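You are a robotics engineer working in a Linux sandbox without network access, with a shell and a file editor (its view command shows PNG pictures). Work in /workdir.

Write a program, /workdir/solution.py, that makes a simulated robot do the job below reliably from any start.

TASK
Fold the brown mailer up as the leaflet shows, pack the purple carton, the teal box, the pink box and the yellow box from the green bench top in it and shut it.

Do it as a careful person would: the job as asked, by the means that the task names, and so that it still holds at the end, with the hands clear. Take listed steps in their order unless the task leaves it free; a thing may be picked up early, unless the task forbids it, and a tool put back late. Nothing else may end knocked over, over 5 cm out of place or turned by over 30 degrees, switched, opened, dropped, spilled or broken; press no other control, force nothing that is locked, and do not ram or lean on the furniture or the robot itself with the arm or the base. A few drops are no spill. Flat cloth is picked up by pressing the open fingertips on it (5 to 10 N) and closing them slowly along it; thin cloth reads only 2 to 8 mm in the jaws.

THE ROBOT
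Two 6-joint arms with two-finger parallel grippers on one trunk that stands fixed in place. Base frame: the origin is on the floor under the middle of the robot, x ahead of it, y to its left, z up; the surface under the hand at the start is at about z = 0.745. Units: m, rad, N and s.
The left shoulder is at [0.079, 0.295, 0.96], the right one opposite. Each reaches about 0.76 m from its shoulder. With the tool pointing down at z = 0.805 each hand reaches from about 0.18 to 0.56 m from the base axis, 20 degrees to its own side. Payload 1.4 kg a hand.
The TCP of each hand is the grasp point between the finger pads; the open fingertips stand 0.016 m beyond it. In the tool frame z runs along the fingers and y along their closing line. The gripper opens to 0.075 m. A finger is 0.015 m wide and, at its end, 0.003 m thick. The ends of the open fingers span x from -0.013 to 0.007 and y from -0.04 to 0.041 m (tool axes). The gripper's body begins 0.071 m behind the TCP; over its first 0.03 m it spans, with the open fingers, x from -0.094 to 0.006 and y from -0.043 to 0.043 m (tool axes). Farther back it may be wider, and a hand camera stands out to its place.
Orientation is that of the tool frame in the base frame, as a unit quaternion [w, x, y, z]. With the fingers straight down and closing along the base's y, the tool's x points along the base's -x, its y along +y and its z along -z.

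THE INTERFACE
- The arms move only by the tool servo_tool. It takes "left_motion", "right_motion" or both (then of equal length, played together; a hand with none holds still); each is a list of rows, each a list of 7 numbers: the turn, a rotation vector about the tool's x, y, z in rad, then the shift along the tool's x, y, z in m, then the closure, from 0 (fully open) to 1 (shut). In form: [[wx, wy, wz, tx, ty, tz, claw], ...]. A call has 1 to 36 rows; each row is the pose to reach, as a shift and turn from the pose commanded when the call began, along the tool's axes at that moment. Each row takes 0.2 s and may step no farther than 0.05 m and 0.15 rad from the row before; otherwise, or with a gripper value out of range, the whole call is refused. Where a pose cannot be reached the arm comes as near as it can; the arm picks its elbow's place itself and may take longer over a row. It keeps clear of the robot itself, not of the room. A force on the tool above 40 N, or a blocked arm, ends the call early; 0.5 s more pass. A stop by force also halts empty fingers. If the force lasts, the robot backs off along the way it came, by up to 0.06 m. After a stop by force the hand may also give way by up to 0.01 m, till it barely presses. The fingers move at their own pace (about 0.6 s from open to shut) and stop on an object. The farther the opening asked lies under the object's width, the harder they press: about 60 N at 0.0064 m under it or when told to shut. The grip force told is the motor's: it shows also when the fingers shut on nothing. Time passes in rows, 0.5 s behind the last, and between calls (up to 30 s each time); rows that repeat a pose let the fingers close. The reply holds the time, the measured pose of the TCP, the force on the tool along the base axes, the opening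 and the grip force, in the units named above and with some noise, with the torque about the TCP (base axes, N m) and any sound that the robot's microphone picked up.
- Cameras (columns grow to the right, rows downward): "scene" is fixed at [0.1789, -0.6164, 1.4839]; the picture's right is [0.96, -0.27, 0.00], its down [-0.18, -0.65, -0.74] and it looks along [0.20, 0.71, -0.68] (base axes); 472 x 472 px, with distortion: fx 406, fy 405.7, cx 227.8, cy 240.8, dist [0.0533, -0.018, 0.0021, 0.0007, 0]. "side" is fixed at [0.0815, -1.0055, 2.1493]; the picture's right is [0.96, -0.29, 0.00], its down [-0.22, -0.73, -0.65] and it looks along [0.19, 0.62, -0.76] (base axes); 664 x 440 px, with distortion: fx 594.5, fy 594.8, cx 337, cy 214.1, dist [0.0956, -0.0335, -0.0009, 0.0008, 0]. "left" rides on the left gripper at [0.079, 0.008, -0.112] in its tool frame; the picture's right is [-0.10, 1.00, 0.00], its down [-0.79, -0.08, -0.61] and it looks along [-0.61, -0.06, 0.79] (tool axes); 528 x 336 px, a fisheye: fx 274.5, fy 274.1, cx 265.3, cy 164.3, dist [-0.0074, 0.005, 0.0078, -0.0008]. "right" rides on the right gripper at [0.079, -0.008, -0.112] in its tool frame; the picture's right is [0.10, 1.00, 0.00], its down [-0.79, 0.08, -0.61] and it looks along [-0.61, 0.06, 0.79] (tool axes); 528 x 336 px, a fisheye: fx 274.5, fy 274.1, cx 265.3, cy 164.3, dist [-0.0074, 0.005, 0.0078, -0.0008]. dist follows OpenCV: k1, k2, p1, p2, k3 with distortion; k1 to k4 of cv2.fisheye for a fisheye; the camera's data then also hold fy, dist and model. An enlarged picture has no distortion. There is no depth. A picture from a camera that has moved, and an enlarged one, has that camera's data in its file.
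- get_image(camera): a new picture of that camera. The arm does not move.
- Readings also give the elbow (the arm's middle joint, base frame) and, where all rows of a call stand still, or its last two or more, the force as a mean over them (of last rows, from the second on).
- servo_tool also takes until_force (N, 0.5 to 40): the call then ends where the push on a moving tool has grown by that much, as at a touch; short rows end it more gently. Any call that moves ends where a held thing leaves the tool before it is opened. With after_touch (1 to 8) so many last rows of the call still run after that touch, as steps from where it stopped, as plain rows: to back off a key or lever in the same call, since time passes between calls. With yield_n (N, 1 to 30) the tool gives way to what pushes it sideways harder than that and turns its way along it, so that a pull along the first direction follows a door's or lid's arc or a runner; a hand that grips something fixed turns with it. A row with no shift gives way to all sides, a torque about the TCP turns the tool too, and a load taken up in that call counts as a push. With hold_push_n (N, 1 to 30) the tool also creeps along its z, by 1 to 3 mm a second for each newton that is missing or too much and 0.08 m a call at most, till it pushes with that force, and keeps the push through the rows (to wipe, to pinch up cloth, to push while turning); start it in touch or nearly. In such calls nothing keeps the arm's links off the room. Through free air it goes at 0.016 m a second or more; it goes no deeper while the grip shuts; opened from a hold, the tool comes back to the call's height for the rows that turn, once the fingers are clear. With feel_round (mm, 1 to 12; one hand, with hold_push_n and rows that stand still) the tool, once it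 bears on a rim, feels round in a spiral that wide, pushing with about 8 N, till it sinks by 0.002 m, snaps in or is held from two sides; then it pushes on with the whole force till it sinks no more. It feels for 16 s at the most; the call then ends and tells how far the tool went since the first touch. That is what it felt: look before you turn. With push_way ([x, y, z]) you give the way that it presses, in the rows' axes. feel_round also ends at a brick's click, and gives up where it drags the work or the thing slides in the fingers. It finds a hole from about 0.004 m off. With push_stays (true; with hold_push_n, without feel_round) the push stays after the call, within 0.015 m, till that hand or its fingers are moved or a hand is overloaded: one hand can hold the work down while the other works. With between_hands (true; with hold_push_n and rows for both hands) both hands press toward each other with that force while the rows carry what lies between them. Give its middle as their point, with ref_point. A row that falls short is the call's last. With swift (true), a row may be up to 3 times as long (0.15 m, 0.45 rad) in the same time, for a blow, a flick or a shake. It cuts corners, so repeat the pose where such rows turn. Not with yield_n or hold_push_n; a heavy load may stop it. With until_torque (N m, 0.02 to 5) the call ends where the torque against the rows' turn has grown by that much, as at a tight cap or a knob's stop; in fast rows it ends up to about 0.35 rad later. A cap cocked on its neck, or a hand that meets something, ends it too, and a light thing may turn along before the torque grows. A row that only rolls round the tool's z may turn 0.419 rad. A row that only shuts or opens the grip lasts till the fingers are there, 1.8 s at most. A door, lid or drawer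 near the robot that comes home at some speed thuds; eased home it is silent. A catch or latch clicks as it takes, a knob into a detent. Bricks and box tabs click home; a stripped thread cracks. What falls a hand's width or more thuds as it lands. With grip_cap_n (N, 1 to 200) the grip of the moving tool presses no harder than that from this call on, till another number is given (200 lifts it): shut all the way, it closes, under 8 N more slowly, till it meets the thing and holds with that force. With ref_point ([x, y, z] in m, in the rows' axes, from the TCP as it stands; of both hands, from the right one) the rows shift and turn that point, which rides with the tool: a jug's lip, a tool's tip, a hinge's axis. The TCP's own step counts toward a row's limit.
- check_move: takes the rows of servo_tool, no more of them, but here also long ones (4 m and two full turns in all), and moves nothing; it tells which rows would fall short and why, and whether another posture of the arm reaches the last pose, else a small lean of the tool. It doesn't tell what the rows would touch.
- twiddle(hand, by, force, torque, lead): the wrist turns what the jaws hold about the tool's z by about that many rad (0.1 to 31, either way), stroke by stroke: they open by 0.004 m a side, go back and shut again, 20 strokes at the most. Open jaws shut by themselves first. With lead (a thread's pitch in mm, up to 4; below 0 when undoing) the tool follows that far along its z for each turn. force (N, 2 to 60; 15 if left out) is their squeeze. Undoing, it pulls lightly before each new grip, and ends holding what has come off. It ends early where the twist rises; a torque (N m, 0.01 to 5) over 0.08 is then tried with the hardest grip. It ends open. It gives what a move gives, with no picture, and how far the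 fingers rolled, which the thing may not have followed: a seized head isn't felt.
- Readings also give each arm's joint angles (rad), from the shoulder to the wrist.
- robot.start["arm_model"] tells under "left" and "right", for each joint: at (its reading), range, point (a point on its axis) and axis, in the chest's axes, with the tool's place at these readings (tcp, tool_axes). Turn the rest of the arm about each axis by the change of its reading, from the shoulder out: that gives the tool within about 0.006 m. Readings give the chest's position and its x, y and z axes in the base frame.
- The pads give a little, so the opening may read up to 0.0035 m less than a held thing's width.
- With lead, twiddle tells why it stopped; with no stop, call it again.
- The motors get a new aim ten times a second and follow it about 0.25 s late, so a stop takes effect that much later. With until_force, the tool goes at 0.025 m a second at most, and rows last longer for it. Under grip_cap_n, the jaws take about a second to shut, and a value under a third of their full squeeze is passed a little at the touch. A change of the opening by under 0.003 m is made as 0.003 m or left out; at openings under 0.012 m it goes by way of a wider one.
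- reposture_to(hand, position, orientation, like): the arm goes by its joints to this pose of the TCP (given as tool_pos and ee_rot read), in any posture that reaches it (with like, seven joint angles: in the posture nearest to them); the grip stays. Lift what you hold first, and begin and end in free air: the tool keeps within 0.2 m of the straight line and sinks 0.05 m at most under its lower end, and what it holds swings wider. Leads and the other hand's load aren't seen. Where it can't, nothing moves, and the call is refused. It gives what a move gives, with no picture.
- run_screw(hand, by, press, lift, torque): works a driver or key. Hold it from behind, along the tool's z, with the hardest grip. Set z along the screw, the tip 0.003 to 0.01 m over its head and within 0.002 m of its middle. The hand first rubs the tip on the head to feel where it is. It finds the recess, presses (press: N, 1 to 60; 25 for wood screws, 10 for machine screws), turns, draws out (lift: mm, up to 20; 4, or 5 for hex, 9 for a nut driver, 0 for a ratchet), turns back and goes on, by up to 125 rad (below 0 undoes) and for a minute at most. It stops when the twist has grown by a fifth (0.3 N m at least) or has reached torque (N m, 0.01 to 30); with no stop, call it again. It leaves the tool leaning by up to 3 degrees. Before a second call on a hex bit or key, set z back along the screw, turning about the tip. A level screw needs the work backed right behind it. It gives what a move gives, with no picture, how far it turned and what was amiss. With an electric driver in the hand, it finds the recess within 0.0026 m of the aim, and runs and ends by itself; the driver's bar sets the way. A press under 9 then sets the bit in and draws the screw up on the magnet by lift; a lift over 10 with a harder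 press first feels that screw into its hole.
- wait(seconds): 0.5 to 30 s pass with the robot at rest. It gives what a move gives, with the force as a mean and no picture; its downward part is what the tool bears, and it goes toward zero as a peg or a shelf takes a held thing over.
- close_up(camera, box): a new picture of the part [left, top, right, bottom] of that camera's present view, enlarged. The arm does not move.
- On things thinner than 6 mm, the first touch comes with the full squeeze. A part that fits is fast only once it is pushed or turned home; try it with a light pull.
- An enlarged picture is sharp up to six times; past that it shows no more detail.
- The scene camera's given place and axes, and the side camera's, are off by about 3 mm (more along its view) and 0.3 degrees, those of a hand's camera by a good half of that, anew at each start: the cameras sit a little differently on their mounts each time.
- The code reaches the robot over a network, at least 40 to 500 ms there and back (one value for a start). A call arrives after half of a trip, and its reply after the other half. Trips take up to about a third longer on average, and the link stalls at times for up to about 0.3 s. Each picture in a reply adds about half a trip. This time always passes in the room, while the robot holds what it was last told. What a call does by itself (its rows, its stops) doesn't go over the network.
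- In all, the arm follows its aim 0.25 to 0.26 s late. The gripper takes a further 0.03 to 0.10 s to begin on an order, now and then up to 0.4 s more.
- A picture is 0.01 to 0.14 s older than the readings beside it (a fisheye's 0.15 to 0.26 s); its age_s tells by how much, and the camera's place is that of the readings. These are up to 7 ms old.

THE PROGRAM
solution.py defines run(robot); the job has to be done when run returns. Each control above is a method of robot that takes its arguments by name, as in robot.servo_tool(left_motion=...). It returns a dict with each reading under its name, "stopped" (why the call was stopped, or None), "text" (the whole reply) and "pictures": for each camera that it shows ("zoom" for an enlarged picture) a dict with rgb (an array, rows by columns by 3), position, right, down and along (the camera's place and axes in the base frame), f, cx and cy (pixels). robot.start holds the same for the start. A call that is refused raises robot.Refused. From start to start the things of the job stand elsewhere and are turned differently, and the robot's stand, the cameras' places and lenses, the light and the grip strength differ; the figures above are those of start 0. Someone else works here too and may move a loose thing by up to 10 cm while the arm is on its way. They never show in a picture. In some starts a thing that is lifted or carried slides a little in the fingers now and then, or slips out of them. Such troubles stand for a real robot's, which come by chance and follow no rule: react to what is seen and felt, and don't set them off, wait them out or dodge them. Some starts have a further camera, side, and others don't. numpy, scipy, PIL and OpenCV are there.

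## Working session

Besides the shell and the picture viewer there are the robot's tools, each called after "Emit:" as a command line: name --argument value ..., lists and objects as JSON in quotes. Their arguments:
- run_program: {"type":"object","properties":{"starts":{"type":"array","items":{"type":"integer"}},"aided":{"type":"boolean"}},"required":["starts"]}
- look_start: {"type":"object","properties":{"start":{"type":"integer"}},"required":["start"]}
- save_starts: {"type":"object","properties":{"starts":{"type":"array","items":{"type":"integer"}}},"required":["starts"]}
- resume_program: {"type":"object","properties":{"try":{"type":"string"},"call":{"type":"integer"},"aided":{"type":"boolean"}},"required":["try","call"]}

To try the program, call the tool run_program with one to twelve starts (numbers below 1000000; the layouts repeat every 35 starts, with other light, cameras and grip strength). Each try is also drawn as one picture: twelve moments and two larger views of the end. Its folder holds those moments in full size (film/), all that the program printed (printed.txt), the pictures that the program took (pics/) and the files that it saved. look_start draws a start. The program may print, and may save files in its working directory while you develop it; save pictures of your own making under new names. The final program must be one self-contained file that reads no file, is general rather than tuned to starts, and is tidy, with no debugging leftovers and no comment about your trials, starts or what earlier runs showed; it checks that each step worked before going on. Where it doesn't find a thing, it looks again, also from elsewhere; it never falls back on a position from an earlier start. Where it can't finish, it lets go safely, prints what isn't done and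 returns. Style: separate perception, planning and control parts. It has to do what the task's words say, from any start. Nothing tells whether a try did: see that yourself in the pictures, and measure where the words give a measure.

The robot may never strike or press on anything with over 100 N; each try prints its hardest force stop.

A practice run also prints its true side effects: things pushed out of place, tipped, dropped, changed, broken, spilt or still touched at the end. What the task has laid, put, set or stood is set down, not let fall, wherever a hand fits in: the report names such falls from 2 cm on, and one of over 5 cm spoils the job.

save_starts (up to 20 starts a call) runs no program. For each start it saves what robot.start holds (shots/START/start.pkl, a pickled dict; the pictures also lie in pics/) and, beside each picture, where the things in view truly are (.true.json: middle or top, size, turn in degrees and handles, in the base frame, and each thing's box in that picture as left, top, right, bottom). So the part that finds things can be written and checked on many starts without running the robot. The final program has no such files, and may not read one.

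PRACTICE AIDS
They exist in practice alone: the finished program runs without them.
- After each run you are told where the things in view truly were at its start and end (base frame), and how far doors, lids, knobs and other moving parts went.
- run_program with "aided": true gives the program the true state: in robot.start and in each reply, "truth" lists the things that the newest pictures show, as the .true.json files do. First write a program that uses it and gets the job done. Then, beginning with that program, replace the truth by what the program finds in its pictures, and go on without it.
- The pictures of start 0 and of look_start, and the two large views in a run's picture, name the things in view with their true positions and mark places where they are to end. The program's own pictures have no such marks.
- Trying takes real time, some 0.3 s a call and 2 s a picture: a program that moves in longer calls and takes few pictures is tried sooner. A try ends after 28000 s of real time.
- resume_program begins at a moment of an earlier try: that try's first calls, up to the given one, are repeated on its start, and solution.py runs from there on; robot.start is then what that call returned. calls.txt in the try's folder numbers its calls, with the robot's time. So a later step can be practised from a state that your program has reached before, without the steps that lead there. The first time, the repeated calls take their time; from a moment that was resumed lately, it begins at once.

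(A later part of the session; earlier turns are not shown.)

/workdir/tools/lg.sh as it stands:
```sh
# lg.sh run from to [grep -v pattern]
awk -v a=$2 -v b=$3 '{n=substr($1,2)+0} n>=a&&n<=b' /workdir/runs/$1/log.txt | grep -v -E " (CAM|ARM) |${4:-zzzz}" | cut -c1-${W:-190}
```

```bash
cd /workdir; echo 8; W=170 sh tools/lg.sh 072_start8 186 196; W=170 sh tools/lg.sh 072_start8 249 322; echo 9;  W=170 sh tools/lg.sh 072_start9 186 193; echo 3;  W=170 sh tools/lg.sh 072_start3 186 192
```

```text
8
#189 318s LOOK raise_front_wall d(1.0 1.0 -0.1) f=12/12 mis 0.002 0.3s 
#190 324s push_front_wall l(-25 32 25)e(-4 -1 -2) r(200 -360 185)e(0 1 -3) | 
#191 326s push_front_wall l(-25 32 1)e(1 0 1)F(0 0 -14) | 
#192 331s push_front_wall r(52 -115 37)e(-2 -9 -7) | 
#193 333s push_front_wall r(52 -115 15)e(-2 -4 -3) | 
#194 334s !! stopped in row 2 (right hand): the force on the tool passed its limit at 40 N (the readings are from after the stop); the commanded pose is now the measured 
#194 334s !! failed push_front_wall stopped in row 2 (right hand): the force on the tool passed its limit at 40 N (the readings are from after the stop); the commanded po
#194 334s !! PRINT Trying again: stopped in row 2 (right hand): the force on the tool passed its limit at 40 N (the readings are from after the stop); the commanded pose 
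#195 335s let_go l(-25 32 2)e(0 -0 0) r(49 -115 12)e(0 0 1) | 
#196 336s let_go l(-43 42 59)e(10 -2 5) | M(388 45 2 -42 0)
#249 470s LOOK raise_back_wall d(-1.5 -0.8 -0.0) f=75/75 b=79/84 mis 0.002 0.4s 
#249 470s == STEP fold the ears in | 
#250 474s hold_front_wall r(387 -145 185)e(-1 -0 -2) | 
#251 479s grasp r(65 -66 27)e(-1 0 -1) | b=79
#252 481s shut r(65 -66 27)e(-2 0 -1)w2.1 | 
#253 482s bring r(94 -99 29)e(-1 9 2)w2.1 | f=85 M(396 -1 4 -91 3)
#254 484s bring r(65 -59 27)e(-0 5 1)F(0 0 -14)w2.1 | f=90 b=77 M(391 -1 2 -91 0)
#258 485s LOOK fold_ears d(-1.1 0.7 -0.5) b=78/77 mis 0.004 0.1s 
#259 489s fold_ear l(-135 -74 20)e(3 -2 -1) | 
#260 493s fold_ear l(-63 -34 20)e(1 -2 0)F(1 -1 -0) | Lfe=166 M(395 -3 2 -93 0)
#262 499s fold_ear l(-122 -29 20)e(1 0 1) | Lfe=94
#263 500s fold_ear l(-192 -44 75)e(2 7 4) | 
#264 506s fold_ear l(-135 78 17)e(1 2 2) | Lbe=1
#265 510s fold_ear l(-63 41 27)e(-0 5 4)F(1 1 -0) | Lbe=138 b=65
#267 526s fold_ear l(-122 33 26)e(0 2 1) | Lbe=83
#268 528s fold_ear l(-192 18 81)e(1 5 3) | 
#269 531s fold_ears l(-320 -99 185)e(0 2 4) | 
#270 536s release r(360 -87 185)e(0 3 -3) | 
#271 540s fold_ears l(-200 -82 230)e(-1 1 3) r(170 -75 230)e(-1 4 -2) | 
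#276 541s LOOK fold_ears d(-1.2 -0.1 -0.1) f=82/90 b=66/66 Lfe=105/94 Lbe=84/83 mis 0.002 0.8s !! OFF
#277 546s hold_front_wall l(-319 -110 185)e(0 -1 -3) | f=83
#278 550s !! stopped in row 18 (left hand): the force on the tool passed its limit at 40 N (the readings are from after the stop); the commanded pose is now the measured 
#278 550s !! failed grasp stopped in row 18 (left hand): the force on the tool passed its limit at 40 N (the readings are from after the stop); the commanded pose is now 
#278 550s !! PRINT Trying again: stopped in row 18 (left hand): the force on the tool passed its limit at 40 N (the readings are from after the stop); the commanded pose 
#279 551s let_go l(-81 -63 64)e(0 0 0) r(168 -68 229)e(-0 -0 0) | f=92 Lfe=103
#280 553s let_go l(-101 -72 120)e(4 1 9) | f=83 Lfe=94
#281 556s let_go l(-319 -110 185)e(-3 -4 1) | 
#282 559s let_go r(361 -79 185)e(-2 1 -3) | 
#283 563s fold_ears l(-199 -89 230)e(-3 -1 6) r(170 -73 230)e(-2 2 -2) | 
#290 566s LOOK fold_ears d(-1.2 0.1 0.1) f=82/83 b=66/66 Rfe=0/-1 Rbe=-0/-1 mis 0.002 0.7s 
#291 571s hold_front_wall l(-317 -116 185)e(1 -0 -2) | 
#292 575s !! stopped in row 18 (left hand): the force on the tool passed its limit at 40 N (the readings are from after the stop); the commanded pose is now the measured 
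#292 575s !! failed grasp stopped in row 18 (left hand): the force on the tool passed its limit at 40 N (the readings are from after the stop); the commanded pose is now 
#292 575s !! PRINT Trying again: stopped in row 18 (left hand): the force on the tool passed its limit at 40 N (the readings are from after the stop); the commanded pose 
#293 576s let_go l(-81 -62 64)e(-0 -0 -0) r(167 -70 229)e(0 -1 -0) | f=92 Lfe=104
#294 578s let_go l(-101 -71 121)e(4 2 10) | f=83 Lfe=94 M(399 -3 1 -95 0)
#295 582s let_go l(-317 -116 185)e(-3 -4 2) | 
#296 585s let_go r(362 -76 185)e(-2 -1 -2) | 
#297 588s fold_ears l(-198 -94 230)e(-2 -1 6) r(171 -73 230)e(-1 2 -2) | 
#304 592s LOOK fold_ears d(-1.2 -0.4 0.4) f=86/83 b=66/66 Rfe=-2/-1 Rbe=-3/-1 mis 0.002 0.7s 
#305 597s hold_front_wall l(-315 -122 185)e(1 -1 -2) | 
#306 601s grasp l(-65 -61 27)e(5 28 35)r(7 -1 1)R(-6 6 20) | f=92 Lfe=107 M(418 -25 1 -96 0)
#307 602s grasp l(-65 -61 27)e(6 28 35)r(7 -2 1) | 
#308 603s grasp l(-65 -61 27)e(6 28 35)r(7 -2 1)R(-6 7 21) | 
#309 605s shut l(-65 -61 27)e(13 31 34)r(7 -3 1)w2.1 | f=76 Lfe=94 M(440 -26 2 -93 0)
#310 606s bring l(-63 -76 29)e(13 47 32)r(11 -3 -1)w2.1 | M(443 -25 2 -91 0)
#311 608s bring l(-65 -59 27)e(16 43 29)r(10 -3 -0)F(0 0 -14)w2.1R(1 4 30) | 
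#315 609s LOOK fold_ears d(-1.8 -0.8 -0.6) b=66/66 mis 0.003 0.2s 
#316 613s fold_ear r(135 -74 20)e(-3 -4 -1) | Rfe=7 M(446 -25 2 -90 0)
#317 617s fold_ear r(63 -34 20)e(-2 -3 -1)F(-1 -1 -0) | Rfe=159 M(449 -23 2 -88 0)
#319 623s fold_ear r(122 -29 20)e(-1 -1 -1) | Rfe=90
#320 625s fold_ear r(192 -44 75)e(0 4 1) | 
#320 625s !! failed fold_ear a pose is out of reach
#320 625s !! PRINT Trying again: a pose is out of reach.
#321 626s let_go l(-89 -117 27)e(18 47 34)r(11 -4 2)w2.1 r(192 -44 75)e(1 -1 1) | 
#322 628s let_go l(-110 -117 84)e(7 7 6) | f=66 Lfe=83 M(421 1 2 -84 0)
9
#186 345s LOOK raise_front_wall d(1.1 0.3 -0.2) f=11/12 mis 0.002 0.3s 
#187 352s push_front_wall l(-25 32 25)e(-5 -0 -3) r(194 -334 185)e(-3 -1 -1) | 
#188 354s push_front_wall l(-25 32 1)e(2 3 3)F(0 0 -14) | 
#189 359s push_front_wall r(52 -116 37)e(-3 -9 -5) | 
#190 361s push_front_wall r(52 -116 15)e(-6 -3 -2) | 
#191 362s push_front_wall r(52 -103 15)e(-3 -16 -3)r(-3 1 -1) | 
#192 364s !! stopped in row 3 (left hand): the force on the tool passed its limit at 40 N (the readings are from after the stop); the commanded pose is now the measured o
#192 364s !! failed push_over stopped in row 3 (left hand): the force on the tool passed its limit at 40 N (the readings are from after the stop); the commanded pose is n
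#192 364s !! PRINT Trying again: stopped in row 3 (left hand): the force on the tool passed its limit at 40 N (the readings are from after the stop); the commanded pose i
#193 365s let_go l(-23 34 3)e(0 1 0) r(51 -99 23)e(1 -0 0) | f=15
3
#186 296s LOOK raise_front_wall d(1.3 0.2 0.1) f=11/11 mis 0.002 0.3s 
#187 301s push_front_wall l(-25 32 25)e(-1 -2 -1) r(237 -337 185)e(-1 -1 -2) | 
#188 303s push_front_wall l(-25 32 1)e(2 -2 1)F(0 0 -14) | 
#189 308s push_front_wall r(52 -116 37)e(-1 -9 -7) | 
#190 310s push_front_wall r(52 -116 15)e(-2 -4 -3) | 
#191 311s !! stopped in row 2 (right hand): the force on the tool passed its limit at 40 N (the readings are from after the stop); the commanded pose is now the measured 
#191 311s !! failed push_front_wall stopped in row 2 (right hand): the force on the tool passed its limit at 40 N (the readings are from after the stop); the commanded po
#191 311s !! PRINT Trying again: stopped in row 2 (right hand): the force on the tool passed its limit at 40 N (the readings are from after the stop); the commanded pose 
#192 312s let_go l(-24 30 1)e(0 -0 -0) r(51 -113 12)e(0 -1 -0) | 
```

```bash
cd /workdir; ls runs/072_start8 runs/072_start8/film | head -40; sed -n 190,196p runs/072_start8/calls.txt | cut -c1-400; W=170 sh tools/lg.sh 072_start8 197 228; W=170 sh tools/lg.sh 072_start13 176 197
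```

```text
runs/072_start8:
calls.txt
film
film.png
fric.pkl
log.txt
looks.pkl
pics
printed.txt
solution.py
states.pkl

runs/072_start8/film:
00_0s.png
01_16s.png
02_49s.png
03_72s.png
04_115s.png
05_150s.png
06_213s.png
07_270s.png
08_371s.png
09_464s.png
10_613s.png
11_679s.png
190 323.5 s servo_tool
191 325.8 s servo_tool
192 331.2 s servo_tool
193 332.7 s servo_tool
194 333.9 s servo_tool
195 334.8 s servo_tool
196 336.5 s servo_tool
#197 339s let_go l(-252 149 185)e(3 -0 1) | 
#198 341s let_go r(49 -143 65)e(1 8 10) | 
#199 345s let_go r(200 -360 185)e(5 -0 -1) | 
#200 349s raise_front_wall l(-161 69 230)e(2 -2 1) r(85 -207 230)e(1 1 -1) | 
#207 352s LOOK raise_front_wall d(-0.3 0.2 -0.3) f=12/12 mis 0.002 0.3s 
#208 358s push_front_wall l(-25 32 25)e(-5 -2 -1) r(204 -359 185)e(-1 0 -2) | 
#209 360s push_front_wall l(-25 32 1)e(1 0 1)F(0 0 -14) | 
#210 365s push_front_wall r(52 -115 37)e(-2 -5 -6) | 
#211 367s push_front_wall r(52 -115 15)e(-2 -4 -3) | 
#212 368s push_front_wall r(52 -102 15)e(-2 -15 -3)r(-3 0 -1) | 
#213 370s push_over l(-25 32 1)e(1 1 1)F(0 -2 -14) r(52 -86 41)e(-1 -9 -4)F(0 3 2) | f=31
#214 372s push_over l(-25 32 1)e(2 1 1)F(0 -3 -14) r(52 -61 49)e(1 -1 4)F(0 5 2) | f=64
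#215 373s push_over l(-25 32 1)e(1 1 1)F(0 -4 -14)R(2 4 22) r(52 -47 50)e(1 4 5)F(0 6 1) | f=88
#216 374s push_over l(-25 32 1)e(1 1 1)F(0 -4 -14) r(52 -33 53)e(1 5 1)F(0 6 -2) | f=107
#217 376s push_over l(-25 32 1)e(2 1 1)F(-0 -3 -14) r(52 -17 51)e(1 2 -1)F(-0 5 -3) | f=124
#218 378s push_over l(-25 32 1)e(1 2 1)F(0 -2 -14) r(52 -6 42)e(2 0 1)F(-0 3 -4) | Rfe=-5 f=138 Lfe=-5
#220 392s push_front_wall l(-25 32 1)e(1 1 1)F(0 0 -14) r(52 -53 47)e(-1 1 -0) | Rfe=-1 f=82 Lfe=-1
#221 398s push_front_wall r(204 -359 185)e(2 1 -1) | 
#222 400s push_front_wall l(-25 32 111)e(6 4 4) | 
#223 404s raise_front_wall l(-159 68 230)e(0 -1 4) r(88 -208 230)e(1 2 -3) | 
#228 405s LOOK raise_front_wall d(1.1 1.1 0.2) f=80/82 mis 0.007 0.3s 
#228 405s == STEP raise the back wall | 
#176 328s push_front_wall l(-25 32 25)e(-4 -5 -2) r(235 -336 185)e(-2 0 -3) | 
#177 331s push_front_wall l(-25 32 1)e(1 -2 3)F(0 0 -14) | 
#178 336s push_front_wall r(52 -116 37)e(-0 -9 -5) | 
#179 338s push_front_wall r(52 -116 15)e(0 -4 -2) | 
#180 339s push_front_wall r(52 -103 15)e(-0 -0 1) | 
#181 341s push_over l(-25 32 1)e(2 -2 4)F(0 -2 -14) r(52 -86 41)e(-0 -3 -2)F(-0 3 2) | f=38
#182 343s push_over l(-25 32 1)e(2 -1 3)F(-0 -3 -14) r(52 -61 49)e(1 -3 1)F(-0 4 2) | f=61
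#183 344s push_over l(-25 32 1)e(2 -1 4)F(0 -4 -14) r(52 -47 50)e(-1 3 2)F(0 6 1) | f=87
#184 346s push_over l(-25 32 1)e(1 -1 3)F(0 -4 -14) r(52 -33 53)e(-1 9 4)F(-0 6 -2) | f=112
#185 348s push_over l(-25 32 1)e(2 -1 4)F(-0 -3 -14) r(52 -17 51)e(-0 7 3)F(0 4 -3) | f=127
#186 349s push_over l(-25 32 1)e(1 -2 3)F(-0 -2 -14) r(52 -6 42)e(-1 3 5)F(-0 2 -3) | Rfe=-4 f=137 Lfe=-4
#187 351s push_over l(-25 32 1)e(2 -1 3)F(-0 -2 -14) r(52 -6 42)e(-1 5 5)F(-0 3 -4) | Rfe=-7 Lfe=-7
#189 366s push_front_wall l(-25 32 1)e(1 -2 3)F(0 0 -14) r(52 -53 47)e(-1 1 -1) | Rfe=-1 f=83 Lfe=-1
#190 371s push_front_wall r(235 -336 185)e(2 -1 -1) | 
#191 374s push_front_wall l(-25 32 111)e(4 -4 3) | 
#192 378s raise_front_wall l(-163 58 230)e(1 -3 3) r(107 -195 230)e(-1 2 -2) | 
#197 379s LOOK raise_front_wall d(1.3 1.1 -0.0) f=82/83 mis 0.005 0.3s 
#197 379s == STEP raise the back wall | 
```

```bash
cd /workdir; export W=150; echo 20; sh tools/lg.sh 072_start20 256 275 let_go; echo 24; sh tools/lg.sh 072_start24 362 434 "let_go|PRINT|failed"; echo 3; sh tools/lg.sh 072_start3 327 380
```

```text
20
#256 532s LOOK fold_ears d(-0.2 1.5 0.2) f=80/90 b=67/66 Lfe=104/92 Lbe=88/86 mis 0.003 0.7s !! OFF
#257 537s hold_front_wall l(-318 -103 185)e(2 -1 -2) | f=82
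#258 541s grasp l(-65 -63 27)e(20 38 34)r(9 -3 1) | f=92 Lfe=106 M(429 -47 1 -93 0)
#259 543s grasp l(-65 -63 27)e(21 39 34)r(9 -4 1) | 
#260 544s grasp l(-65 -63 27)e(20 39 34)r(9 -4 1) | 
#261 546s shut l(-65 -63 27)e(23 50 40)r(11 -5 2)w2.5 | f=90 Lfe=92 M(435 -48 2 -94 0)
#262 547s bring l(-64 -66 29)e(25 43 36)r(9 -5 0)w1.7 | f=78 M(444 -46 2 -90 0)
#263 549s bring l(-65 -59 27)e(26 34 32)r(7 -5 -0)F(0 0 -14)w1.7R(-2 2 30) | f=75
#267 550s LOOK fold_ears d(1.1 1.1 0.0) b=67/67 mis 0.003 0.2s 
#268 553s !! stopped in row 3 (left hand): the held thing left the tool; the commanded pose is now the measured one
#270 557s fold_ear r(135 -74 20)e(8 -8 6) | f=66 M(448 -48 2 -98 0)
#271 561s fold_ear r(63 -34 20)e(6 -13 4)F(-1 -1 -0) | b=71
#273 567s fold_ear r(122 -29 20)e(11 -5 5) | 
#274 568s fold_ear r(192 -44 75)e(9 -2 10) | 
#274 568s !! failed fold_ear a pose is out of reach
#274 568s !! PRINT Trying again: a pose is out of reach.
24
#362 864s LOOK fold_ears d(0.6 0.1 -0.1) f=86/90 b=66/67 Rfe=89/92 Rbe=85/88 mis 0.002 0.7s 
#362 864s == STEP roll the side walls in | 
#363 871s hold_front_wall l(-320 -89 185)e(1 -0 -3) | f=82
#364 875s grasp l(-65 -61 27)e(-4 -4 -2) | Lfe=81
#365 877s grasp l(-65 -61 27)e(1 2 0) | 
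#366 878s grasp l(-65 -61 27)e(3 2 1) | 
#367 880s shut l(-65 -61 27)e(3 0 1)w2.0 | f=85 M(393 -1 2 -89 0)
#368 881s bring l(-65 -62 29)e(4 9 1)w2.0 | M(397 -3 3 -89 1)
#369 884s bring l(-65 -59 27)e(5 4 1)F(0 0 -14)w2.0 | f=89 b=67 M(393 -3 2 -90 0)
#373 885s LOOK crease_right_side d(0.4 -0.4 -0.5) b=67/67 mis 0.003 0.1s 
#374 892s get_under l(-69 -59 48)e(-3 -0 -3)w2.0 r(275 -10 14)e(1 3 1) | f=84 Louter=4 M(392 3 18 -91 8)
#375 894s get_under r(215 -10 14)e(-4 -2 -1) | 
#376 896s get_under l(-65 -59 27)e(3 2 1)F(0 0 -9)w2.0 r(211 -10 29)e(1 1 -3) | f=90 Router=12 Rtop=7 Rinner=6 Louter=1 M(395 -3 2 -90 0)
#377 902s crease_right_side r(209 -10 35)e(-1 -1 -1) | Router=35 Rtop=1 Rinner=1
#378 904s crease_right_side r(275 -10 90)e(6 4 2) | 
#379 910s release l(-319 -98 185)e(0 3 -0) | 
#380 914s crease_right_side l(-200 -81 230)e(0 1 4) r(170 -74 230)e(0 -1 2) | 
#386 917s LOOK crease_right_side d(0.4 0.2 -0.4) Router=24/35 b=68/67 mis 0.002 0.3s !! OFF
#387 923s hold_back_ear l(-320 -100 185)e(-3 2 0) | f=82
#388 927s grasp l(-90 45 38)e(4 -4 -2) | 
#389 928s grasp l(-90 45 38)e(1 -2 -2) | 
#390 930s grasp l(-90 45 38)e(2 -2 -2) | 
#391 932s shut l(-90 45 38)e(1 -1 -1)w2.0 | Lbe=100
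#392 933s bring l(-94 32 39)e(-1 -4 -1)w2.0 | b=73 Lbe=94 M(389 -3 3 -88 1)
#393 935s bring l(-93 41 37)e(2 -0 -2)F(0 0 -4)w2.2 | 
#397 936s LOOK hold_back_ear d(4.0 -0.8 -0.0) b=74/74 mis 0.009 0.2s 
#398 943s get_under l(-93 41 37)e(-0 -1 -2)w2.0 r(275 -10 14)e(2 -0 1) | Lbe=96 M(390 -6 2 -89 0)
#399 946s get_under r(215 -10 14)e(-1 -3 -1) | 
#400 948s get_under l(-93 41 37)e(1 -1 -2)F(0 0 -9)w2.0 r(211 -10 29)e(-2 0 0) | 
#401 952s roll_side l(-93 32 30)e(1 -1 -2)F(0 0 -9)w2.0 r(71 -10 103)e(5 -6 -3)F(-0 -0 -1) | Router=90 Rtop=19 Rinner=13 Rbe=90 Lbe=99 M(385 -3 1 -92 
#402 956s roll_side r(90 -10 26)e(-14 12 5)r(2 2 -0)F(1 0 -3) | Rfe=89 Rtop=77 Rinner=82 b=90 M(387 2 1 -90 0)
#403 957s !! stopped in row 2 (left hand): the force on the tool passed its limit at 40 N (the readings are from after the stop); the commanded pose i
#405 961s !! stopped in row 2 (right hand): the held thing left the tool; the commanded pose is now the measured one
#411 975s roll_sides l(-206 -72 230)e(2 0 1) r(164 -75 230)e(-2 1 -4) | Rbe=85
#418 979s LOOK roll_sides d(2.9 -0.8 -0.2) Router=50/51 Rtop=58/41 Rinner=48/65 f=82/82 b=75/82 mis 0.003 1.1s !! OFF
#419 986s hold_back_ear l(-318 -62 185)e(1 -1 -2) | 
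#420 990s grasp l(-94 41 36)e(1 -1 -1) | b=75
#421 992s shut l(-94 41 36)e(1 -0 -1)w2.0 | M(330 -7 2 -96 0)
#422 994s bring l(-105 88 39)e(0 0 1)w2.0 | M(391 -3 3 -88 1)
#423 996s bring l(-93 41 37)e(1 -1 -0)F(0 0 -4)w2.0 | 
#427 997s LOOK hold_back_ear d(3.1 -0.1 -0.6) b=75/75 mis 0.003 0.1s 
#428 1004s get_under l(-93 41 37)e(-0 -0 0)w2.0 r(275 -10 14)e(-1 1 2) | Lbe=95
#429 1006s get_under r(215 -10 14)e(-4 -1 -3) | 
#430 1008s get_under l(-93 41 37)e(1 -1 -0)F(0 0 -9)w2.0 r(211 -10 29)e(-2 -3 -1) | 
#431 1012s roll_side l(-93 32 30)e(1 -1 -0)F(0 0 -9)w2.0 r(71 -10 103)e(-2 -1 -3)F(-0 -0 -1) | Rbe=88
#432 1016s roll_side r(90 -10 26)e(12 -14 -8)r(-3 -2 -0)F(1 0 -3) | Router=14 Rtop=68 Rinner=108
#433 1018s roll_side r(95 -10 38)e(7 -2 -10)w2.2 | Rfe=87 Router=9 Rtop=64 Louter=3 M(395 -11 7 -85 3)
3
#327 628s LOOK crease_right_side d(0.4 1.2 0.1) Router=24/35 b=66/65 mis 0.003 0.3s !! OFF
#328 632s hold_back_ear l(-319 -90 185)e(1 -2 -3) | f=84
#329 635s grasp l(-95 46 39)e(2 -3 -2) | 
#330 636s grasp l(-95 46 39)e(0 -1 -1) | 
#331 638s shut l(-95 46 39)e(-1 -2 -1)w2.2 | Lbe=91
#332 639s bring l(-91 38 39)e(3 -7 -3)w2.2 | b=73 Lbe=94 M(384 1 2 -91 0)
#333 640s bring l(-93 41 37)e(3 -3 -1)F(0 0 -4)w2.2 | M(389 2 2 -91 0)
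#337 641s LOOK hold_back_ear d(9.8 -0.9 0.9) b=76/74 mis 0.041 0.1s !! OFF
#338 646s get_under l(-93 41 37)e(2 -2 -1)w2.2 r(275 -10 14)e(0 0 0) | 
#339 648s get_under r(215 -10 14)e(-2 -2 -1) | 
#340 649s get_under l(-93 41 37)e(2 -2 -1)F(0 0 -9)w2.2 r(211 -10 29)e(-2 -1 0) | 
#341 654s roll_side l(-93 32 30)e(-1 -2 -2)F(0 0 -9)w2.2 r(71 -10 103)e(5 -3 -0)F(-0 0 -1) | Router=90 Rtop=18 Rinner=13 Lbe=98 M(386 7 2 -93 0)
#342 657s roll_side r(90 -10 26)e(-12 12 4)r(2 3 -0)F(1 -0 -3)w25.9 | Rtop=89 Rinner=72 M(389 12 1 -91 0)
#343 658s roll_side r(95 -10 38)e(-4 12 -2)r(4 -0 1)w8.5 | Rtop=68 Rinner=112 Lbe=96 M(389 5 7 -90 3)
#344 660s roll_side r(95 -10 38)e(-4 8 -9)F(0 0 -24)w9.2 | Rtop=78 Rinner=102 M(387 6 1 -90 0)
#345 662s .. heard: click, click
#345 662s roll_side r(95 -10 28)e(-3 5 -9)F(0 0 -24)w9.2R(-0 2 22) | Rtop=81 Rinner=100 b=88
#346 664s roll_side r(95 -10 32)e(-1 4 -11)w8.5 | M(386 3 3 -90 1)
#347 668s release r(356 -94 185)e(1 -1 -2) | f=88 Lbe=92 M(392 0 4 -86 2)
#348 672s release l(-324 -82 185)e(-2 6 -3) | Lbe=88 M(399 -4 1 -83 0)
#349 676s roll_sides l(-203 -69 230)e(2 1 2) r(167 -76 230)e(-1 1 -2) | 
#354 677s LOOK roll_sides d(0.6 -0.6 0.0) Router=90/90 Rtop=93/79 Rinner=95/100 f=91/88 b=89/89 mis 0.003 0.9s !! OFF
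#355 682s hold_right_wall r(332 -151 185)e(-0 -2 -4) | 
#356 686s grasp r(95 -10 45)e(-1 -1 -1) | 
#357 687s shut r(95 -10 45)e(-2 1 -1)w8.9 | 
#358 688s bring r(80 -32 46)e(-1 -2 -2)w8.9 | M(383 7 2 -90 0)
#359 690s bring r(93 -9 44)e(-1 -2 1)F(0 0 -8)w8.9 | M(386 6 1 -91 0)
#363 691s LOOK hold_right_wall d(-0.2 -1.0 -0.8)  mis 0.007 0.1s 
#364 695s get_under l(-275 -10 14)e(0 -1 0) r(100 -9 45)e(3 -2 -1)w8.9 | M(383 3 16 -91 8)
#365 697s get_under l(-215 -10 14)e(3 -4 -1) | 
#366 699s get_under l(-211 -10 29)e(-1 -0 -2) r(93 -9 44)e(-5 1 1)F(0 0 -9)w8.9 | Louter=14 Ltop=7 Linner=7 M(385 14 4 -91 2)
#367 703s roll_side l(-71 -10 103)e(-6 1 -4)F(0 0 -1) r(93 -9 44)e(-4 1 0)F(0 0 -9)w8.9 | Lfe=90 Louter=90 Ltop=34 Linner=12
#368 706s roll_side l(-90 -10 26)e(-1 0 -1)F(-1 0 -3) | Rtop=78 Rinner=102 Ltop=99 Linner=58 M(387 11 1 -92 0)
#369 708s roll_side l(-95 -10 38)e(-4 0 -7)w8.5 | Ltop=70 Linner=110 M(387 11 4 -92 1)
#370 710s .. heard: click, click
#370 710s roll_side l(-95 -10 38)e(-4 -0 -12)F(0 0 -24)w9.2 | Ltop=81 Linner=99 M(387 10 1 -92 0)
#371 712s roll_side l(-95 -10 42)e(-4 0 -12)w8.5 | M(387 11 4 -92 1)
#372 716s release l(-318 -82 185)e(0 -1 -4) | 
#373 720s release r(362 -85 185)e(0 2 -2) | M(387 11 1 -92 0)
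#374 723s roll_sides l(-198 -68 230)e(0 2 2) r(172 -69 230)e(-2 -0 -4) | 
#379 724s LOOK roll_sides d(0.4 -1.0 0.2) Louter=90/90 Ltop=85/80 Linner=95/100 f=92/89 b=88/89 mis 0.003 0.8s 
#379 724s == STEP pack the boxes | 
#380 733s travel l(-420 -111 94)e(-0 1 -2) | 
```

```bash
cd /workdir; export W=150; echo 3; sh tools/lg.sh 072_start3 469 531 "let_go|PRINT|failed"; echo 13; sh tools/lg.sh 072_start13 510 556 "let_go|PRINT|failed"
```

```text
3
#469 885s pack l(-316 -103 185)e(-0 2 -1) | 
#469 885s == STEP fold the lid's flaps and shut it | 
#470 889s shut_lid l(-197 -83 230)e(0 2 4) r(173 -71 230)e(-1 1 -2) | 
#475 890s LOOK shut_lid d(1.5 -0.8 0.0) lid=0/-0 tuck=7/-1 Lwing=4/-0 Rwing=5/-1 mis 0.004 0.6s 
#476 894s hold_right_wall r(339 -109 185)e(-0 -1 -2) | 
#477 898s grasp r(95 -10 45)e(-1 -2 -2) | 
#478 899s grasp r(95 -10 45)e(0 0 -2) | 
#479 900s grasp r(95 -10 45)e(0 -1 -1) | 
#480 902s shut r(95 -10 45)e(0 -0 -0)w8.9 | 
#481 903s bring r(75 -28 47)e(-1 -1 -2)w8.9 | M(386 5 2 -91 0) pu(418 -20 17 172 0) te(359 23 11 86 0) pi(375 63 12 -94 0) ye(356 -28 11 -91 0)
#482 904s bring r(95 -10 45)e(-2 -2 0)F(0 0 -8)w8.9 | 
#486 905s LOOK hold_right_wall d(-0.0 -0.6 0.0)  mis 0.010 0.1s 
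#487 909s fold_wing l(-319 -84 185)e(0 -1 -2) | 
#488 914s fold_wing l(-127 74 122)e(2 -7 -4) | 
#489 917s fold_wing l(-55 54 122)e(-2 3 -0)F(1 2 -0) | lid=-3 Lwing=148 te(356 24 11 87 0) pi(371 64 12 -93 0)
#490 918s fold_wing l(-65 58 122)e(9 -3 0)w6.3 | lid=1 Lwing=172
#491 922s release r(361 -84 185)e(3 0 -2) | M(388 13 2 -89 0) pu(420 -10 17 174 0) te(360 30 11 88 0) pi(374 71 12 -92 0) ye(359 -20 11 -89 0)
#492 924s shut_lid l(-65 58 122)e(0 -0 1)F(0 0 -6)w6.3 | 
#493 927s shut_lid r(171 -69 230)e(-1 1 -3) | 
#497 928s LOOK shut_lid d(0.9 -0.9 0.0) lid=1/0 mis 0.007 0.2s 
#498 933s fold_tuck r(-20 81 232)e(-6 -1 3) | 
#499 935s push_over l(-55 59 122)e(1 -2 1)F(-0 1 -6)w6.3 r(-20 28 221)e(-2 11 2)F(0 -2 -2) | tuck=36
#500 937s push_over l(-55 59 122)e(1 -2 1)F(-0 0 -6)w6.3 r(-20 11 189)e(3 31 15)r(7 1 -3)F(0 -0 -5) | tuck=53
#501 939s push_over l(-55 59 122)e(1 -4 1)F(0 -3 -6)w6.3 r(-20 17 160)e(0 49 27)r(10 3 -4)F(-0 5 -7) | b=91 tuck=40
#502 942s fold_tuck l(-55 59 122)e(3 -11 1)F(0 0 -6)w6.3 r(-20 25 219)e(-4 17 -1)r(3 1 -1) | lid=-2 tuck=32 M(376 13 2 -92 0) pu(407 -12 17 172 0) te(
#503 944s fold_tuck r(150 25 234)e(1 -0 3) | tuck=25
#504 946s fold_wing r(363 -105 185)e(3 -1 -3) | 
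#505 950s fold_wing r(127 74 122)e(-2 -5 -4) | 
#506 954s fold_wing r(55 54 122)e(2 1 -3)F(-1 2 -0) | Rwing=158 M(379 14 2 -90 0) pu(411 -10 17 174 0) te(351 31 12 87 0) ye(349 -20 12 -90 0)
#507 955s fold_wing r(65 58 122)e(-9 -6 -3)w6.3 | Rwing=172 M(382 11 1 -89 0) pu(415 -12 17 174 0) te(354 28 11 88 0) pi(368 69 11 -92 0) ye(352 -22 1
#508 958s leave_wing r(102 47 122)e(-1 1 1) | Rwing=92
#509 962s leave_wing r(363 -105 185)e(-1 3 -3) | 
#510 966s shut_lid r(174 -80 230)e(-1 -0 -4) | 
#514 967s LOOK shut_lid d(0.2 -1.6 -0.3) lid=2/-1 tuck=25/25 Rwing=93/91 mis 0.004 0.4s 
#515 972s close_lid l(-56 28 112)e(1 -8 -3)F(0 0 -6)w6.3 | lid=39
#516 976s close_lid r(30 -16 198)e(-3 -0 -2) | 
#517 978s close_lid r(30 -14 122)e(4 -3 10)F(-0 3 -2) | lid=43 tuck=80 M(392 14 1 -86 0) pu(425 -8 17 177 0) te(362 29 11 92 0) pi(375 71 11 -89 0) ye
#518 980s close_lid r(30 -14 122)e(4 -1 9)F(0 0 -3)w49.2 | tuck=83
#519 982s leave_wing l(-98 20 105)e(0 2 3) | lid=55 Lwing=104 tuck=63 M(412 18 1 -87 0) pu(446 -5 17 177 0) te(382 33 11 92 0) pi(395 77 11 -89 0) ye(
#520 988s leave_wing l(-317 -65 185)e(1 1 -1) | tuck=61
#521 991s close_lid r(30 -27 79)e(4 -6 -4)F(0 0 -2) | lid=81 tuck=51 M(413 14 1 -87 0) pu(446 -10 17 177 0) te(383 30 11 92 0) pi(396 73 11 -90 0) ye(
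#522 994s close_lid r(30 -44 91)e(1 3 -3)F(0 0 -3) | lid=78 tuck=43 M(416 16 2 -88 0) pu(449 -9 17 176 0) te(386 31 11 92 0) pi(399 75 11 -91 0) ye(38
#523 996s close_lid r(30 -48 71)e(-2 5 10)F(0 0 -14) | lid=82 Lwing=106
#524 999s close_lid r(30 -48 191)e(-5 3 -0) | lid=49 Lwing=103 M(411 16 1 -89 0) pu(443 -10 17 175 0) te(382 33 11 90 0) pi(396 75 11 -94 0) ye(380 -2
#525 1002s shut_lid l(-197 -56 230)e(0 2 3) r(173 -73 230)e(-1 1 4) | 
#530 1003s LOOK shut_lid d(0.1 -1.6 -1.0) lid=52/49 mis 0.009 0.2s 
13
#510 1065s shut_lid l(-65 58 122)e(0 1 1)F(0 0 -6)w6.1 | ye(365 -33 23 -178 90)
#511 1068s shut_lid r(170 -73 230)e(1 1 -2) | 
#515 1070s LOOK shut_lid d(-0.8 -0.8 1.1) lid=0/0 mis 0.007 0.2s 
#516 1075s fold_tuck r(-20 81 232)e(-6 1 3) | ye(366 -34 22 -168 90)
#517 1078s push_over l(-56 59 122)e(0 0 1)F(-0 1 -6)w6.1 r(-20 28 221)e(-4 14 1)r(3 1 -1)F(0 -2 -2) | tuck=38 ye(366 -34 22 -171 90)
#518 1080s push_over l(-56 59 122)e(0 1 1)F(0 0 -6)w6.1 r(-20 11 189)e(-1 4 5)F(-0 -0 -5) | tuck=84 ye(366 -34 22 174 90)
#519 1082s push_over l(-56 59 122)e(0 3 1)F(0 -2 -6)w6.1 r(-20 17 160)e(0 -1 18)F(-0 4 -6) | lid=5 tuck=99 M(396 5 5 -88 3) pu(413 -24 19 178 3) te(37
#520 1084s push_over l(-56 59 122)e(-0 4 0)r(2 -2 -1)F(-0 -3 -6)w6.1 r(-20 17 160)e(0 1 16)F(0 5 -8) | tuck=102 te(371 6 18 92 5) pi(379 56 18 -92 5)
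#521 1085s push_over l(-56 59 122)e(-0 4 0)r(2 -2 -1)F(-0 -3 -6)w6.1 r(-20 17 160)e(1 1 15)F(0 5 -8) | 
#522 1088s fold_tuck l(-56 59 122)e(1 1 1)F(0 0 -6)w6.1 r(-20 25 219)e(-0 -1 -8) | lid=2 tuck=63 te(370 6 13 92 1) pi(378 56 13 -92 1) ye(367 -35 24 -
#523 1090s fold_tuck r(150 25 234)e(6 0 0) | tuck=57 M(396 4 2 -88 1)
#524 1093s fold_wing r(363 -104 185)e(0 1 -4) | 
#525 1097s fold_wing r(127 74 122)e(-0 -7 -7) | Rwing=5 pu(413 -25 17 178 0)
#526 1100s fold_wing r(55 54 122)e(1 3 -1)F(-1 2 -0) | Rwing=154 lid=-0 M(393 6 2 -90 0) pu(409 -24 17 177 0) ye(362 -33 22 -167 90)
#527 1102s fold_wing r(65 58 122)e(-8 -2 -1)w6.1 | Rwing=172 tuck=54 ye(364 -35 22 -173 90)
#528 1105s leave_wing r(102 47 122)e(-0 -0 -2) | Rwing=92
#529 1110s leave_wing r(363 -104 185)e(-4 2 -2) | 
#530 1113s shut_lid r(174 -81 230)e(-0 0 -3) | 
#534 1115s LOOK shut_lid d(0.4 0.2 0.1) lid=3/-0 tuck=52/54 Rwing=93/92 mis 0.007 0.3s 
#535 1121s close_lid l(-59 23 108)e(1 -5 1)F(0 0 -6)w5.9 | lid=41 te(367 6 11 92 0) pi(375 56 11 -93 0) ye(363 -35 22 -153 90)
#536 1124s close_lid r(30 -30 179)e(-5 -3 -2) | ye(363 -35 22 -160 90)
#537 1127s close_lid r(30 -14 122)e(-2 -2 3)F(0 3 -2) | tuck=100 pu(412 -25 17 178 0) ye(365 -35 22 -168 90)
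#538 1129s close_lid r(30 -14 122)e(-3 -2 1)F(0 0 -3)w44.6 | lid=43 tuck=104 M(398 5 1 -87 0) pu(415 -24 17 179 0) te(371 6 11 93 0) pi(378 57 11 -91 
#539 1131s !! stopped in row 6 (right hand): the held thing left the tool; the commanded pose is now the measured one
#541 1134s leave_wing l(-98 20 105)e(-0 -0 2) | Lwing=104 lid=46 tuck=112 te(374 7 11 92 0) pi(381 59 11 -93 0) ye(371 -34 22 177 90)
#542 1139s leave_wing l(-317 -79 185)e(1 2 -3) | ye(371 -34 22 171 90)
#543 1142s close_lid r(30 -29 82)e(1 -0 4)F(0 0 -2) | lid=72 tuck=103 M(406 3 1 -88 0) pu(423 -27 17 179 0) te(379 4 11 92 0) pi(387 56 11 -93 0) ye(3
#544 1146s close_lid r(30 -48 92)e(-0 8 -2)F(0 0 -3) | ye(376 -38 22 -1 90)
#545 1149s close_lid r(30 -52 71)e(0 11 18)r(3 -0 -0)F(0 0 -14)R(-1 -2 26) | ye(376 -38 22 3 90)
#546 1151s close_lid r(30 -52 191)e(-6 4 -0) | M(403 3 1 -89 0) pu(420 -27 17 178 0) ye(373 -37 22 9 90)
#547 1155s shut_lid l(-197 -67 230)e(2 2 4) r(173 -78 230)e(-1 1 2) | 
#554 1158s LOOK shut_lid d(-0.9 -0.6 0.9) lid=76/73 mis 0.006 0.2s 
```

```bash
cd /workdir; export W=150; echo 13; sh tools/lg.sh 072_start13 356 486 "let_go|PRINT|failed|travel|LOOK|pack_box r|pack_box l.*r\(|shows_inside l\(-[23]" | cut -d' ' -f1,3-; echo 9; sh tools/lg.sh 072_start9 361 367 "let_go|PRINT|failed"; echo 1; sh tools/lg.sh 072_start1 376 390 "let_go|PRINT|failed"
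```

```text
13
#358 BOX purple True (278 434 60) d(-0.5 6.0 1.5) 
#363 pack_box l(-435 -122 11)e(2 -2 -2) | 
#364 pack_box l(-435 -122 11)e(-1 -2 -0) | 
#365 pack_box l(-435 -122 11)e(-2 2 -1) | 
#366 pack_box l(-435 -122 11)e(-3 6 -1)w27.0 | pu(297 428 14 -31 0)
#367 pack_box l(14 1 95)e(1 -1 2)w27.0 | pu(401 -9 100 179 21)
#368 pack_box l(25 19 47)e(3 -3 1)w27.0 | pu(418 -23 51 178 21)
#369 pack_box l(25 19 47)e(2 -1 2)w27.0 | pu(421 -22 52 178 22)
#370 pack_box l(25 19 47)e(-0 -1 1)w27.0 | pu(420 -19 51 179 21)
#371 set_down l(31 30 16)e(0 -4 2)F(0 0 -2)w27.0 | pu(429 -27 21 178 21)
#372 set_down l(14 1 95)e(1 3 1) | pu(426 -27 17 -180 0)
#373 shows_inside l(14 1 120)e(1 3 -0) | 
#377 shows_inside l(-186 1 120)e(-3 -0 1) | 
#380 BOX pink True (447 441 13) d(-4.0 4.4 1.5) 
#387 pack_box l(-443 51 7)e(-4 7 14) | pi(457 477 8 -77 0)
#388 pack_box l(-443 51 7)e(-4 7 13) | 
#389 pack_box l(-443 51 7)e(-4 9 13) | 
#391 pack_box l(-435 16 84)e(0 7 4) | pi(469 474 8 -79 0)
#398 BOX pink True (453 478 12) d(-4.7 2.9 0.0) 
#402 BOX pink True (456 480 12) d(-1.5 3.8 0.5) 
#403 transfer l(-482 61 8)e(1 -1 -1) | 
#404 transfer l(-482 61 8)e(2 4 1) | 
#405 transfer l(-482 61 8)e(0 1 -0) | 
#406 transfer l(-482 61 8)e(0 -3 -3)w40.9 | 
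#407 transfer l(-442 -119 31)e(-1 2 4)w40.9 | pi(296 434 37 -18 1)
#408 set_down l(-442 -119 4)e(1 -5 2)F(0 0 -2)w40.9 | pi(290 432 9 -16 0)
#409 set_down l(-391 -132 72)e(-1 10 6) | 
#413 BOX pink True (274 436 76) d(1.6 6.5 1.0) 
#421 pack_box l(-438 -123 7)e(5 -9 -3) | 
#422 pack_box l(-438 -123 7)e(5 -9 -3) | 
#423 pack_box l(-438 -123 7)e(-4 6 3) | 
#424 pack_box l(-438 -123 7)e(-6 9 5)w40.3 | pi(298 431 9 -15 0)
#425 pack_box l(-28 -29 94)e(-1 -0 -1)w40.3 | pi(364 29 91 -91 13)
#426 pack_box l(-37 -6 46)e(1 -2 -6)w40.7 | f=91 pu(427 -26 17 178 0) pi(383 34 43 -91 27)
#427 pack_box l(-37 -6 46)e(-4 -3 -7)w40.7 | pi(383 39 43 -91 27)
#428 pack_box l(-37 -6 46)e(-2 -2 -5)w40.7 | 
#429 set_down l(-43 7 17)e(3 -1 8)F(0 0 -2)w40.7 | pi(398 38 26 -92 26)
#430 set_down l(-43 7 16)e(3 -2 9)F(0 0 -5)w40.7 | 
#431 set_down l(-28 -29 94)e(-0 2 -1) | pi(394 43 11 -89 0)
#439 BOX teal True (530 443 -165) d(2.2 -4.7 0.5) 
#446 pack_box l(-446 131 6)e(-1 0 2) | 
#447 pack_box l(-446 131 6)e(-1 -0 2) | 
#448 pack_box l(-446 131 6)e(1 -0 2) | 
#449 pack_box l(-446 131 6)e(2 1 3)w38.9 | te(545 432 8 105 0)
#450 pack_box l(4 -48 89)e(-0 -1 0)w38.9 | te(352 -6 87 90 2)
#454 set_down l(4 -12 10)e(12 10 16)F(0 0 -2)w38.9 | te(395 -18 27 88 41)
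#455 set_down l(4 -12 9)e(11 10 16)r(2 -2 -1)F(0 0 -5)w38.9 | 
#456 set_down l(4 -48 89)e(1 0 -2) | f=89 M(411 -9 1 -93 0) pu(434 -35 17 177 0) te(382 -7 11 88 0) pi(401 45 11 -94 0)
#457 shows_inside l(4 -48 114)e(1 3 4) | 
#461 shows_inside l(-196 -48 114)e(-2 -1 0) | 
#464 BOX yellow True (369 440 -167) d(-3.2 2.8 -0.5) 
#471 pack_box l(-446 -45 6)e(-1 2 0) | 
#472 pack_box l(-446 -45 6)e(1 0 -1) | 
#473 pack_box l(-446 -45 6)e(1 -0 -1)w36.7 | 
#474 pack_box l(34 -48 87)e(-1 -1 -2)w36.7 | ye(354 -38 88 -93 12)
#478 set_down l(51 -12 11)e(40 40 65)r(9 -10 -1)F(0 0 -2)w37.3 | M(471 -60 1 -88 0) pu(496 -84 17 -178 0) te(442 -60 11 92 0) pi(456 -7 11 -90 0
#479 set_down l(51 -12 10)e(29 35 32)r(7 -8 -1)F(0 0 -5)w36.7 | f=86 M(463 -59 9 -89 7) pu(478 -88 26 178 7) te(434 -58 15 91 7) pi(445 -8 17 -9
#480 set_down l(34 -48 87)e(2 2 3) | f=89 M(414 -32 1 -87 0) pu(432 -60 17 179 0) te(389 -30 11 93 0) pi(396 20 11 -92 0) ye(386 -71 22 95 90)
#481 shows_inside l(34 -48 112)e(1 2 2) | 
#485 shows_inside l(-166 -48 112)e(4 2 2) | 
#486 pack l(-323 -113 185)e(-0 6 -2) | 
#486 == STEP fold the lid's flaps and shut it | 
9
#361 792s get_under l(-93 41 37)e(-1 1 1)w2.2 r(275 -10 14)e(-0 1 -2) | Lbe=95 M(395 -2 1 -88 0)
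#362 794s get_under r(215 -10 14)e(-4 -3 -2) | 
#363 796s get_under l(-93 41 37)e(-2 1 1)F(0 0 -9)w2.2 r(211 -10 29)e(-1 -0 1) | 
#364 800s roll_side l(-93 32 30)e(-4 1 1)F(0 0 -9)w2.2 r(71 -10 103)e(8 1 -3)F(-0 0 -1) | Lbe=100 Rinner=12 Rtop=15 Router=90 M(389 4 1 -91 0)
#365 803s roll_side r(90 -10 26)e(-5 50 47)r(9 7 -9)F(1 -0 -3)R(-6 -13 22) | Lbe=90 Rinner=17 Rtop=81 Router=84 M(411 6 1 -79 0)
#366 805s roll_side r(95 -10 38)e(-18 53 36)r(12 4 -1) | Rinner=8 Rfe=98 Rtop=86 Router=90
1
#376 722s LOOK hold_back_ear d(4.9 -0.7 0.0) b=76/75 mis 0.017 0.2s 
#377 727s get_under l(-93 41 37)e(-0 -3 -1)w2.1 r(275 -10 14)e(1 -1 -0) | M(388 -7 2 -89 0)
#378 728s get_under r(215 -10 14)e(-2 -2 -3) | 
#379 730s get_under l(-93 41 37)e(1 -0 1)F(0 0 -9)w2.1 r(211 -10 29)e(-1 -0 0) | 
#380 734s roll_side l(-93 32 30)e(-2 -2 -1)F(0 0 -9)w2.1 r(71 -10 103)e(7 -2 -2)F(-0 0 -1) | Router=90 Rtop=16 Rinner=12 Rbe=90 Lbe=98 M(384 -1 1 -91 
#381 738s roll_side r(90 -10 26)e(-13 27 10)r(6 2 -3)F(1 0 -3) | Rtop=64 Rinner=92 Lbe=91 M(400 3 1 -81 0)
#382 740s roll_side r(95 -10 38)e(-6 3 1)w8.4 | Rinner=114 Lbe=94 M(391 -1 2 -85 0)
#383 742s roll_side r(95 -10 38)e(-7 1 -0)F(0 0 -24)w8.8R(-3 0 25) | 
#384 744s roll_side r(95 -10 28)e(-6 -0 -2)r(0 1 3)F(0 0 -24)w9.5R(2 2 26) | Rtop=67
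#385 746s roll_side r(95 -10 18)e(-5 -3 -11)r(-1 1 3)F(0 0 -21)w9.5 | Rtop=72 Rinner=108
#386 748s roll_side r(95 -10 8)e(-7 -1 -4)r(-0 1 3)F(0 0 -16)w9.5 | 
#387 749s roll_side r(95 -10 12)e(-4 -1 -7)w8.4 | 
#388 753s release r(351 -93 185)e(-2 0 -4) | Rbe=88 b=91
#389 758s release l(-329 -81 185)e(-1 7 -1) | Router=51 Rtop=42 Rinner=66 Lbe=92 M(390 -4 1 -85 0)
#390 761s roll_sides l(-209 -68 230)e(-0 1 2) r(161 -75 230)e(-3 -1 -3) | 
```

```bash
cd /workdir; grep -n -i -A32 "def roll\|def curl" dev/ops.py | head -90; grep -h "hold_back_ear d" runs/072_start*/log.txt | cut -c1-90
```

```text
117:def roll_side(b,h,G,pivot,N=10,pics=()):
118-    o=other(h);m=SG(h);ro=np.degrees(56/(242+pivot));Wr=about(b.W,tf(b.W,[-m*pivot/1000,0,0]),b.W[:3,1],-m*ro)
119-    b.go(**{o:[Wp(b.W@G,0),Wp(Wr@G,0)],h:[SW(b,h,(275,-10,z),60,0) for z in(90,14)]},tag='roll')
120-    b.go(**{h:SW(b,h,(215,-10,14),60,0)},v=.08,hold=1,quiet=True)
121-    b.go(**{o:[Wp(b.W@G,0),Wp(b.W@G,0,F=(0,0,-N))],h:side(b,h,18,6)},v=.05,hold=1,tag='flat');b.track()
122-    b.go(**{h:[side(b,h,*p) for p in[(30,14),(45,22),(60,30),(75,38),(90,48)]]},v=.06,hold=1,tag='outer')
123-    lock(b,h)
124-def lock(b,h):
125-    cs=(60,75,90,105,120,135)
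126-    for k in range(3):
127-        for P in(cs,(145,155,165)):
128-            Q=[]
129-            for c in P:
130-                q=side(b,h,90,c,s=np.interp(c,[48,90,120,165],[30,42,42,20]));t=panel_frames(dict(outerR=90,topR=c/2,innerR=c/2))['innerR'][:3,0]*[SG(h),1,1]
131-                q.wr+=Wp(q.T,F=b.D(t*np.interp(c,[100,135],[0,2.5]))).wr;Q.append(q)
132-            b.go(**{h:Q},v=.06,hold=1,tag=str(P[-1]))
133-        Z=lambda z,n=0:SW(b,h,(94.7,-10,z),0,14,F=(0,0,-n));o=other(h);keep=Wp(b.aim(o),0);keep.wr=b.wr[o].copy()
134-        while b.go(**{h:Z(38),o:keep},hold=4,tag='squeeze',grip_cap_n=200)['stopped']: pass
135-        ok=False
136-        for z,c in((38,15),(28,15),(18,13),(8,10)):
137-            r=b.go(**{h:[Z(z,1.6*c)]},hold=2,v=.012,tag=f'cap{c} z{z}',grip_cap_n=c);ok='click' in r['text']
138-            if ok: b.say(r['heard']);break
139-        b.go(**{h:Z(z+4)},tag='rest')
140-        if ok: b.go(**{h:Wp(b.aim(h),24)},hold=3,tag='open',grip_cap_n=200);b.track();return
141-        break
142-    raise Abort
143-def SW(b,h,p,lam,tau,w=0,F=(0,0,0),grip=None):
144-    """inner pad at p (right-hand mirror coordinates), tool leaning lam outward and tau toward the robot"""
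145-    m=SG(h);z=-np.array([m*sd(lam),-sd(tau)*cd(lam),cd(tau)*cd(lam)]);R=frame(z,[0,-1,0]);y=R[:,1]*np.sign(R[0,1]*m)
146-    return Wp(b.W@pose(R,(np.array(p)*[m,1,1]+y*w/2)/1000),w if grip is None else grip,F=b.D(np.array(F)*[m,1,1]),at=(0,-np.sign(R[0,1]*m)*w/2,0))
147-def side(b,h,fo,c,k=1,y=-10,s=30):
148-    ang=dict(outerR=fo,topR=c/2,innerR=c/2);t=fo+c;lam,tau=table(t,[(0,60,0),(60,55,5),(135,22,15),(195,18,20),(250,0,20),(270,0,20)]);kk=max(0,90-lam+17-t)
149-    p=on('innerR',ang,240-s*cd(kk),y,2+s*sd(kk));n=panel_frames(ang)['innerR'][:3,2];f=np.interp(t,[0,135,270],[.3,.7,1.8])*k
#376 722s LOOK hold_back_ear d(4.9 -0.7 0.0) b=76/75 mis 0.017 0.2s 
#404 777s LOOK hold_back_ear d(7.0 0.3 0.0) b=62/68 mis 0.013 0.2s !! OFF
#435 828s LOOK hold_back_ear d(0.5 -1.4 -1.2) b=75/76 mis 0.005 0.2s 
#308 666s LOOK hold_back_ear d(12.1 -0.3 2.6) b=76/74 mis 0.027 0.2s !! OFF
#397 936s LOOK hold_back_ear d(4.0 -0.8 -0.0) b=74/74 mis 0.009 0.2s 
#427 997s LOOK hold_back_ear d(3.1 -0.1 -0.6) b=75/75 mis 0.003 0.1s 
#453 1052s LOOK hold_back_ear d(0.3 -1.7 -0.7) b=74/75 mis 0.003 0.2s 
#337 641s LOOK hold_back_ear d(9.8 -0.9 0.9) b=76/74 mis 0.041 0.1s !! OFF
#360 786s LOOK hold_back_ear d(1.8 1.4 0.2) b=75/75 mis 0.007 0.2s 
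#387 838s LOOK hold_back_ear d(0.7 0.7 -0.0) b=74/74 mis 0.004 0.2s 
#415 892s LOOK hold_back_ear d(-0.8 1.3 0.4) b=73/74 mis 0.004 0.2s 
```

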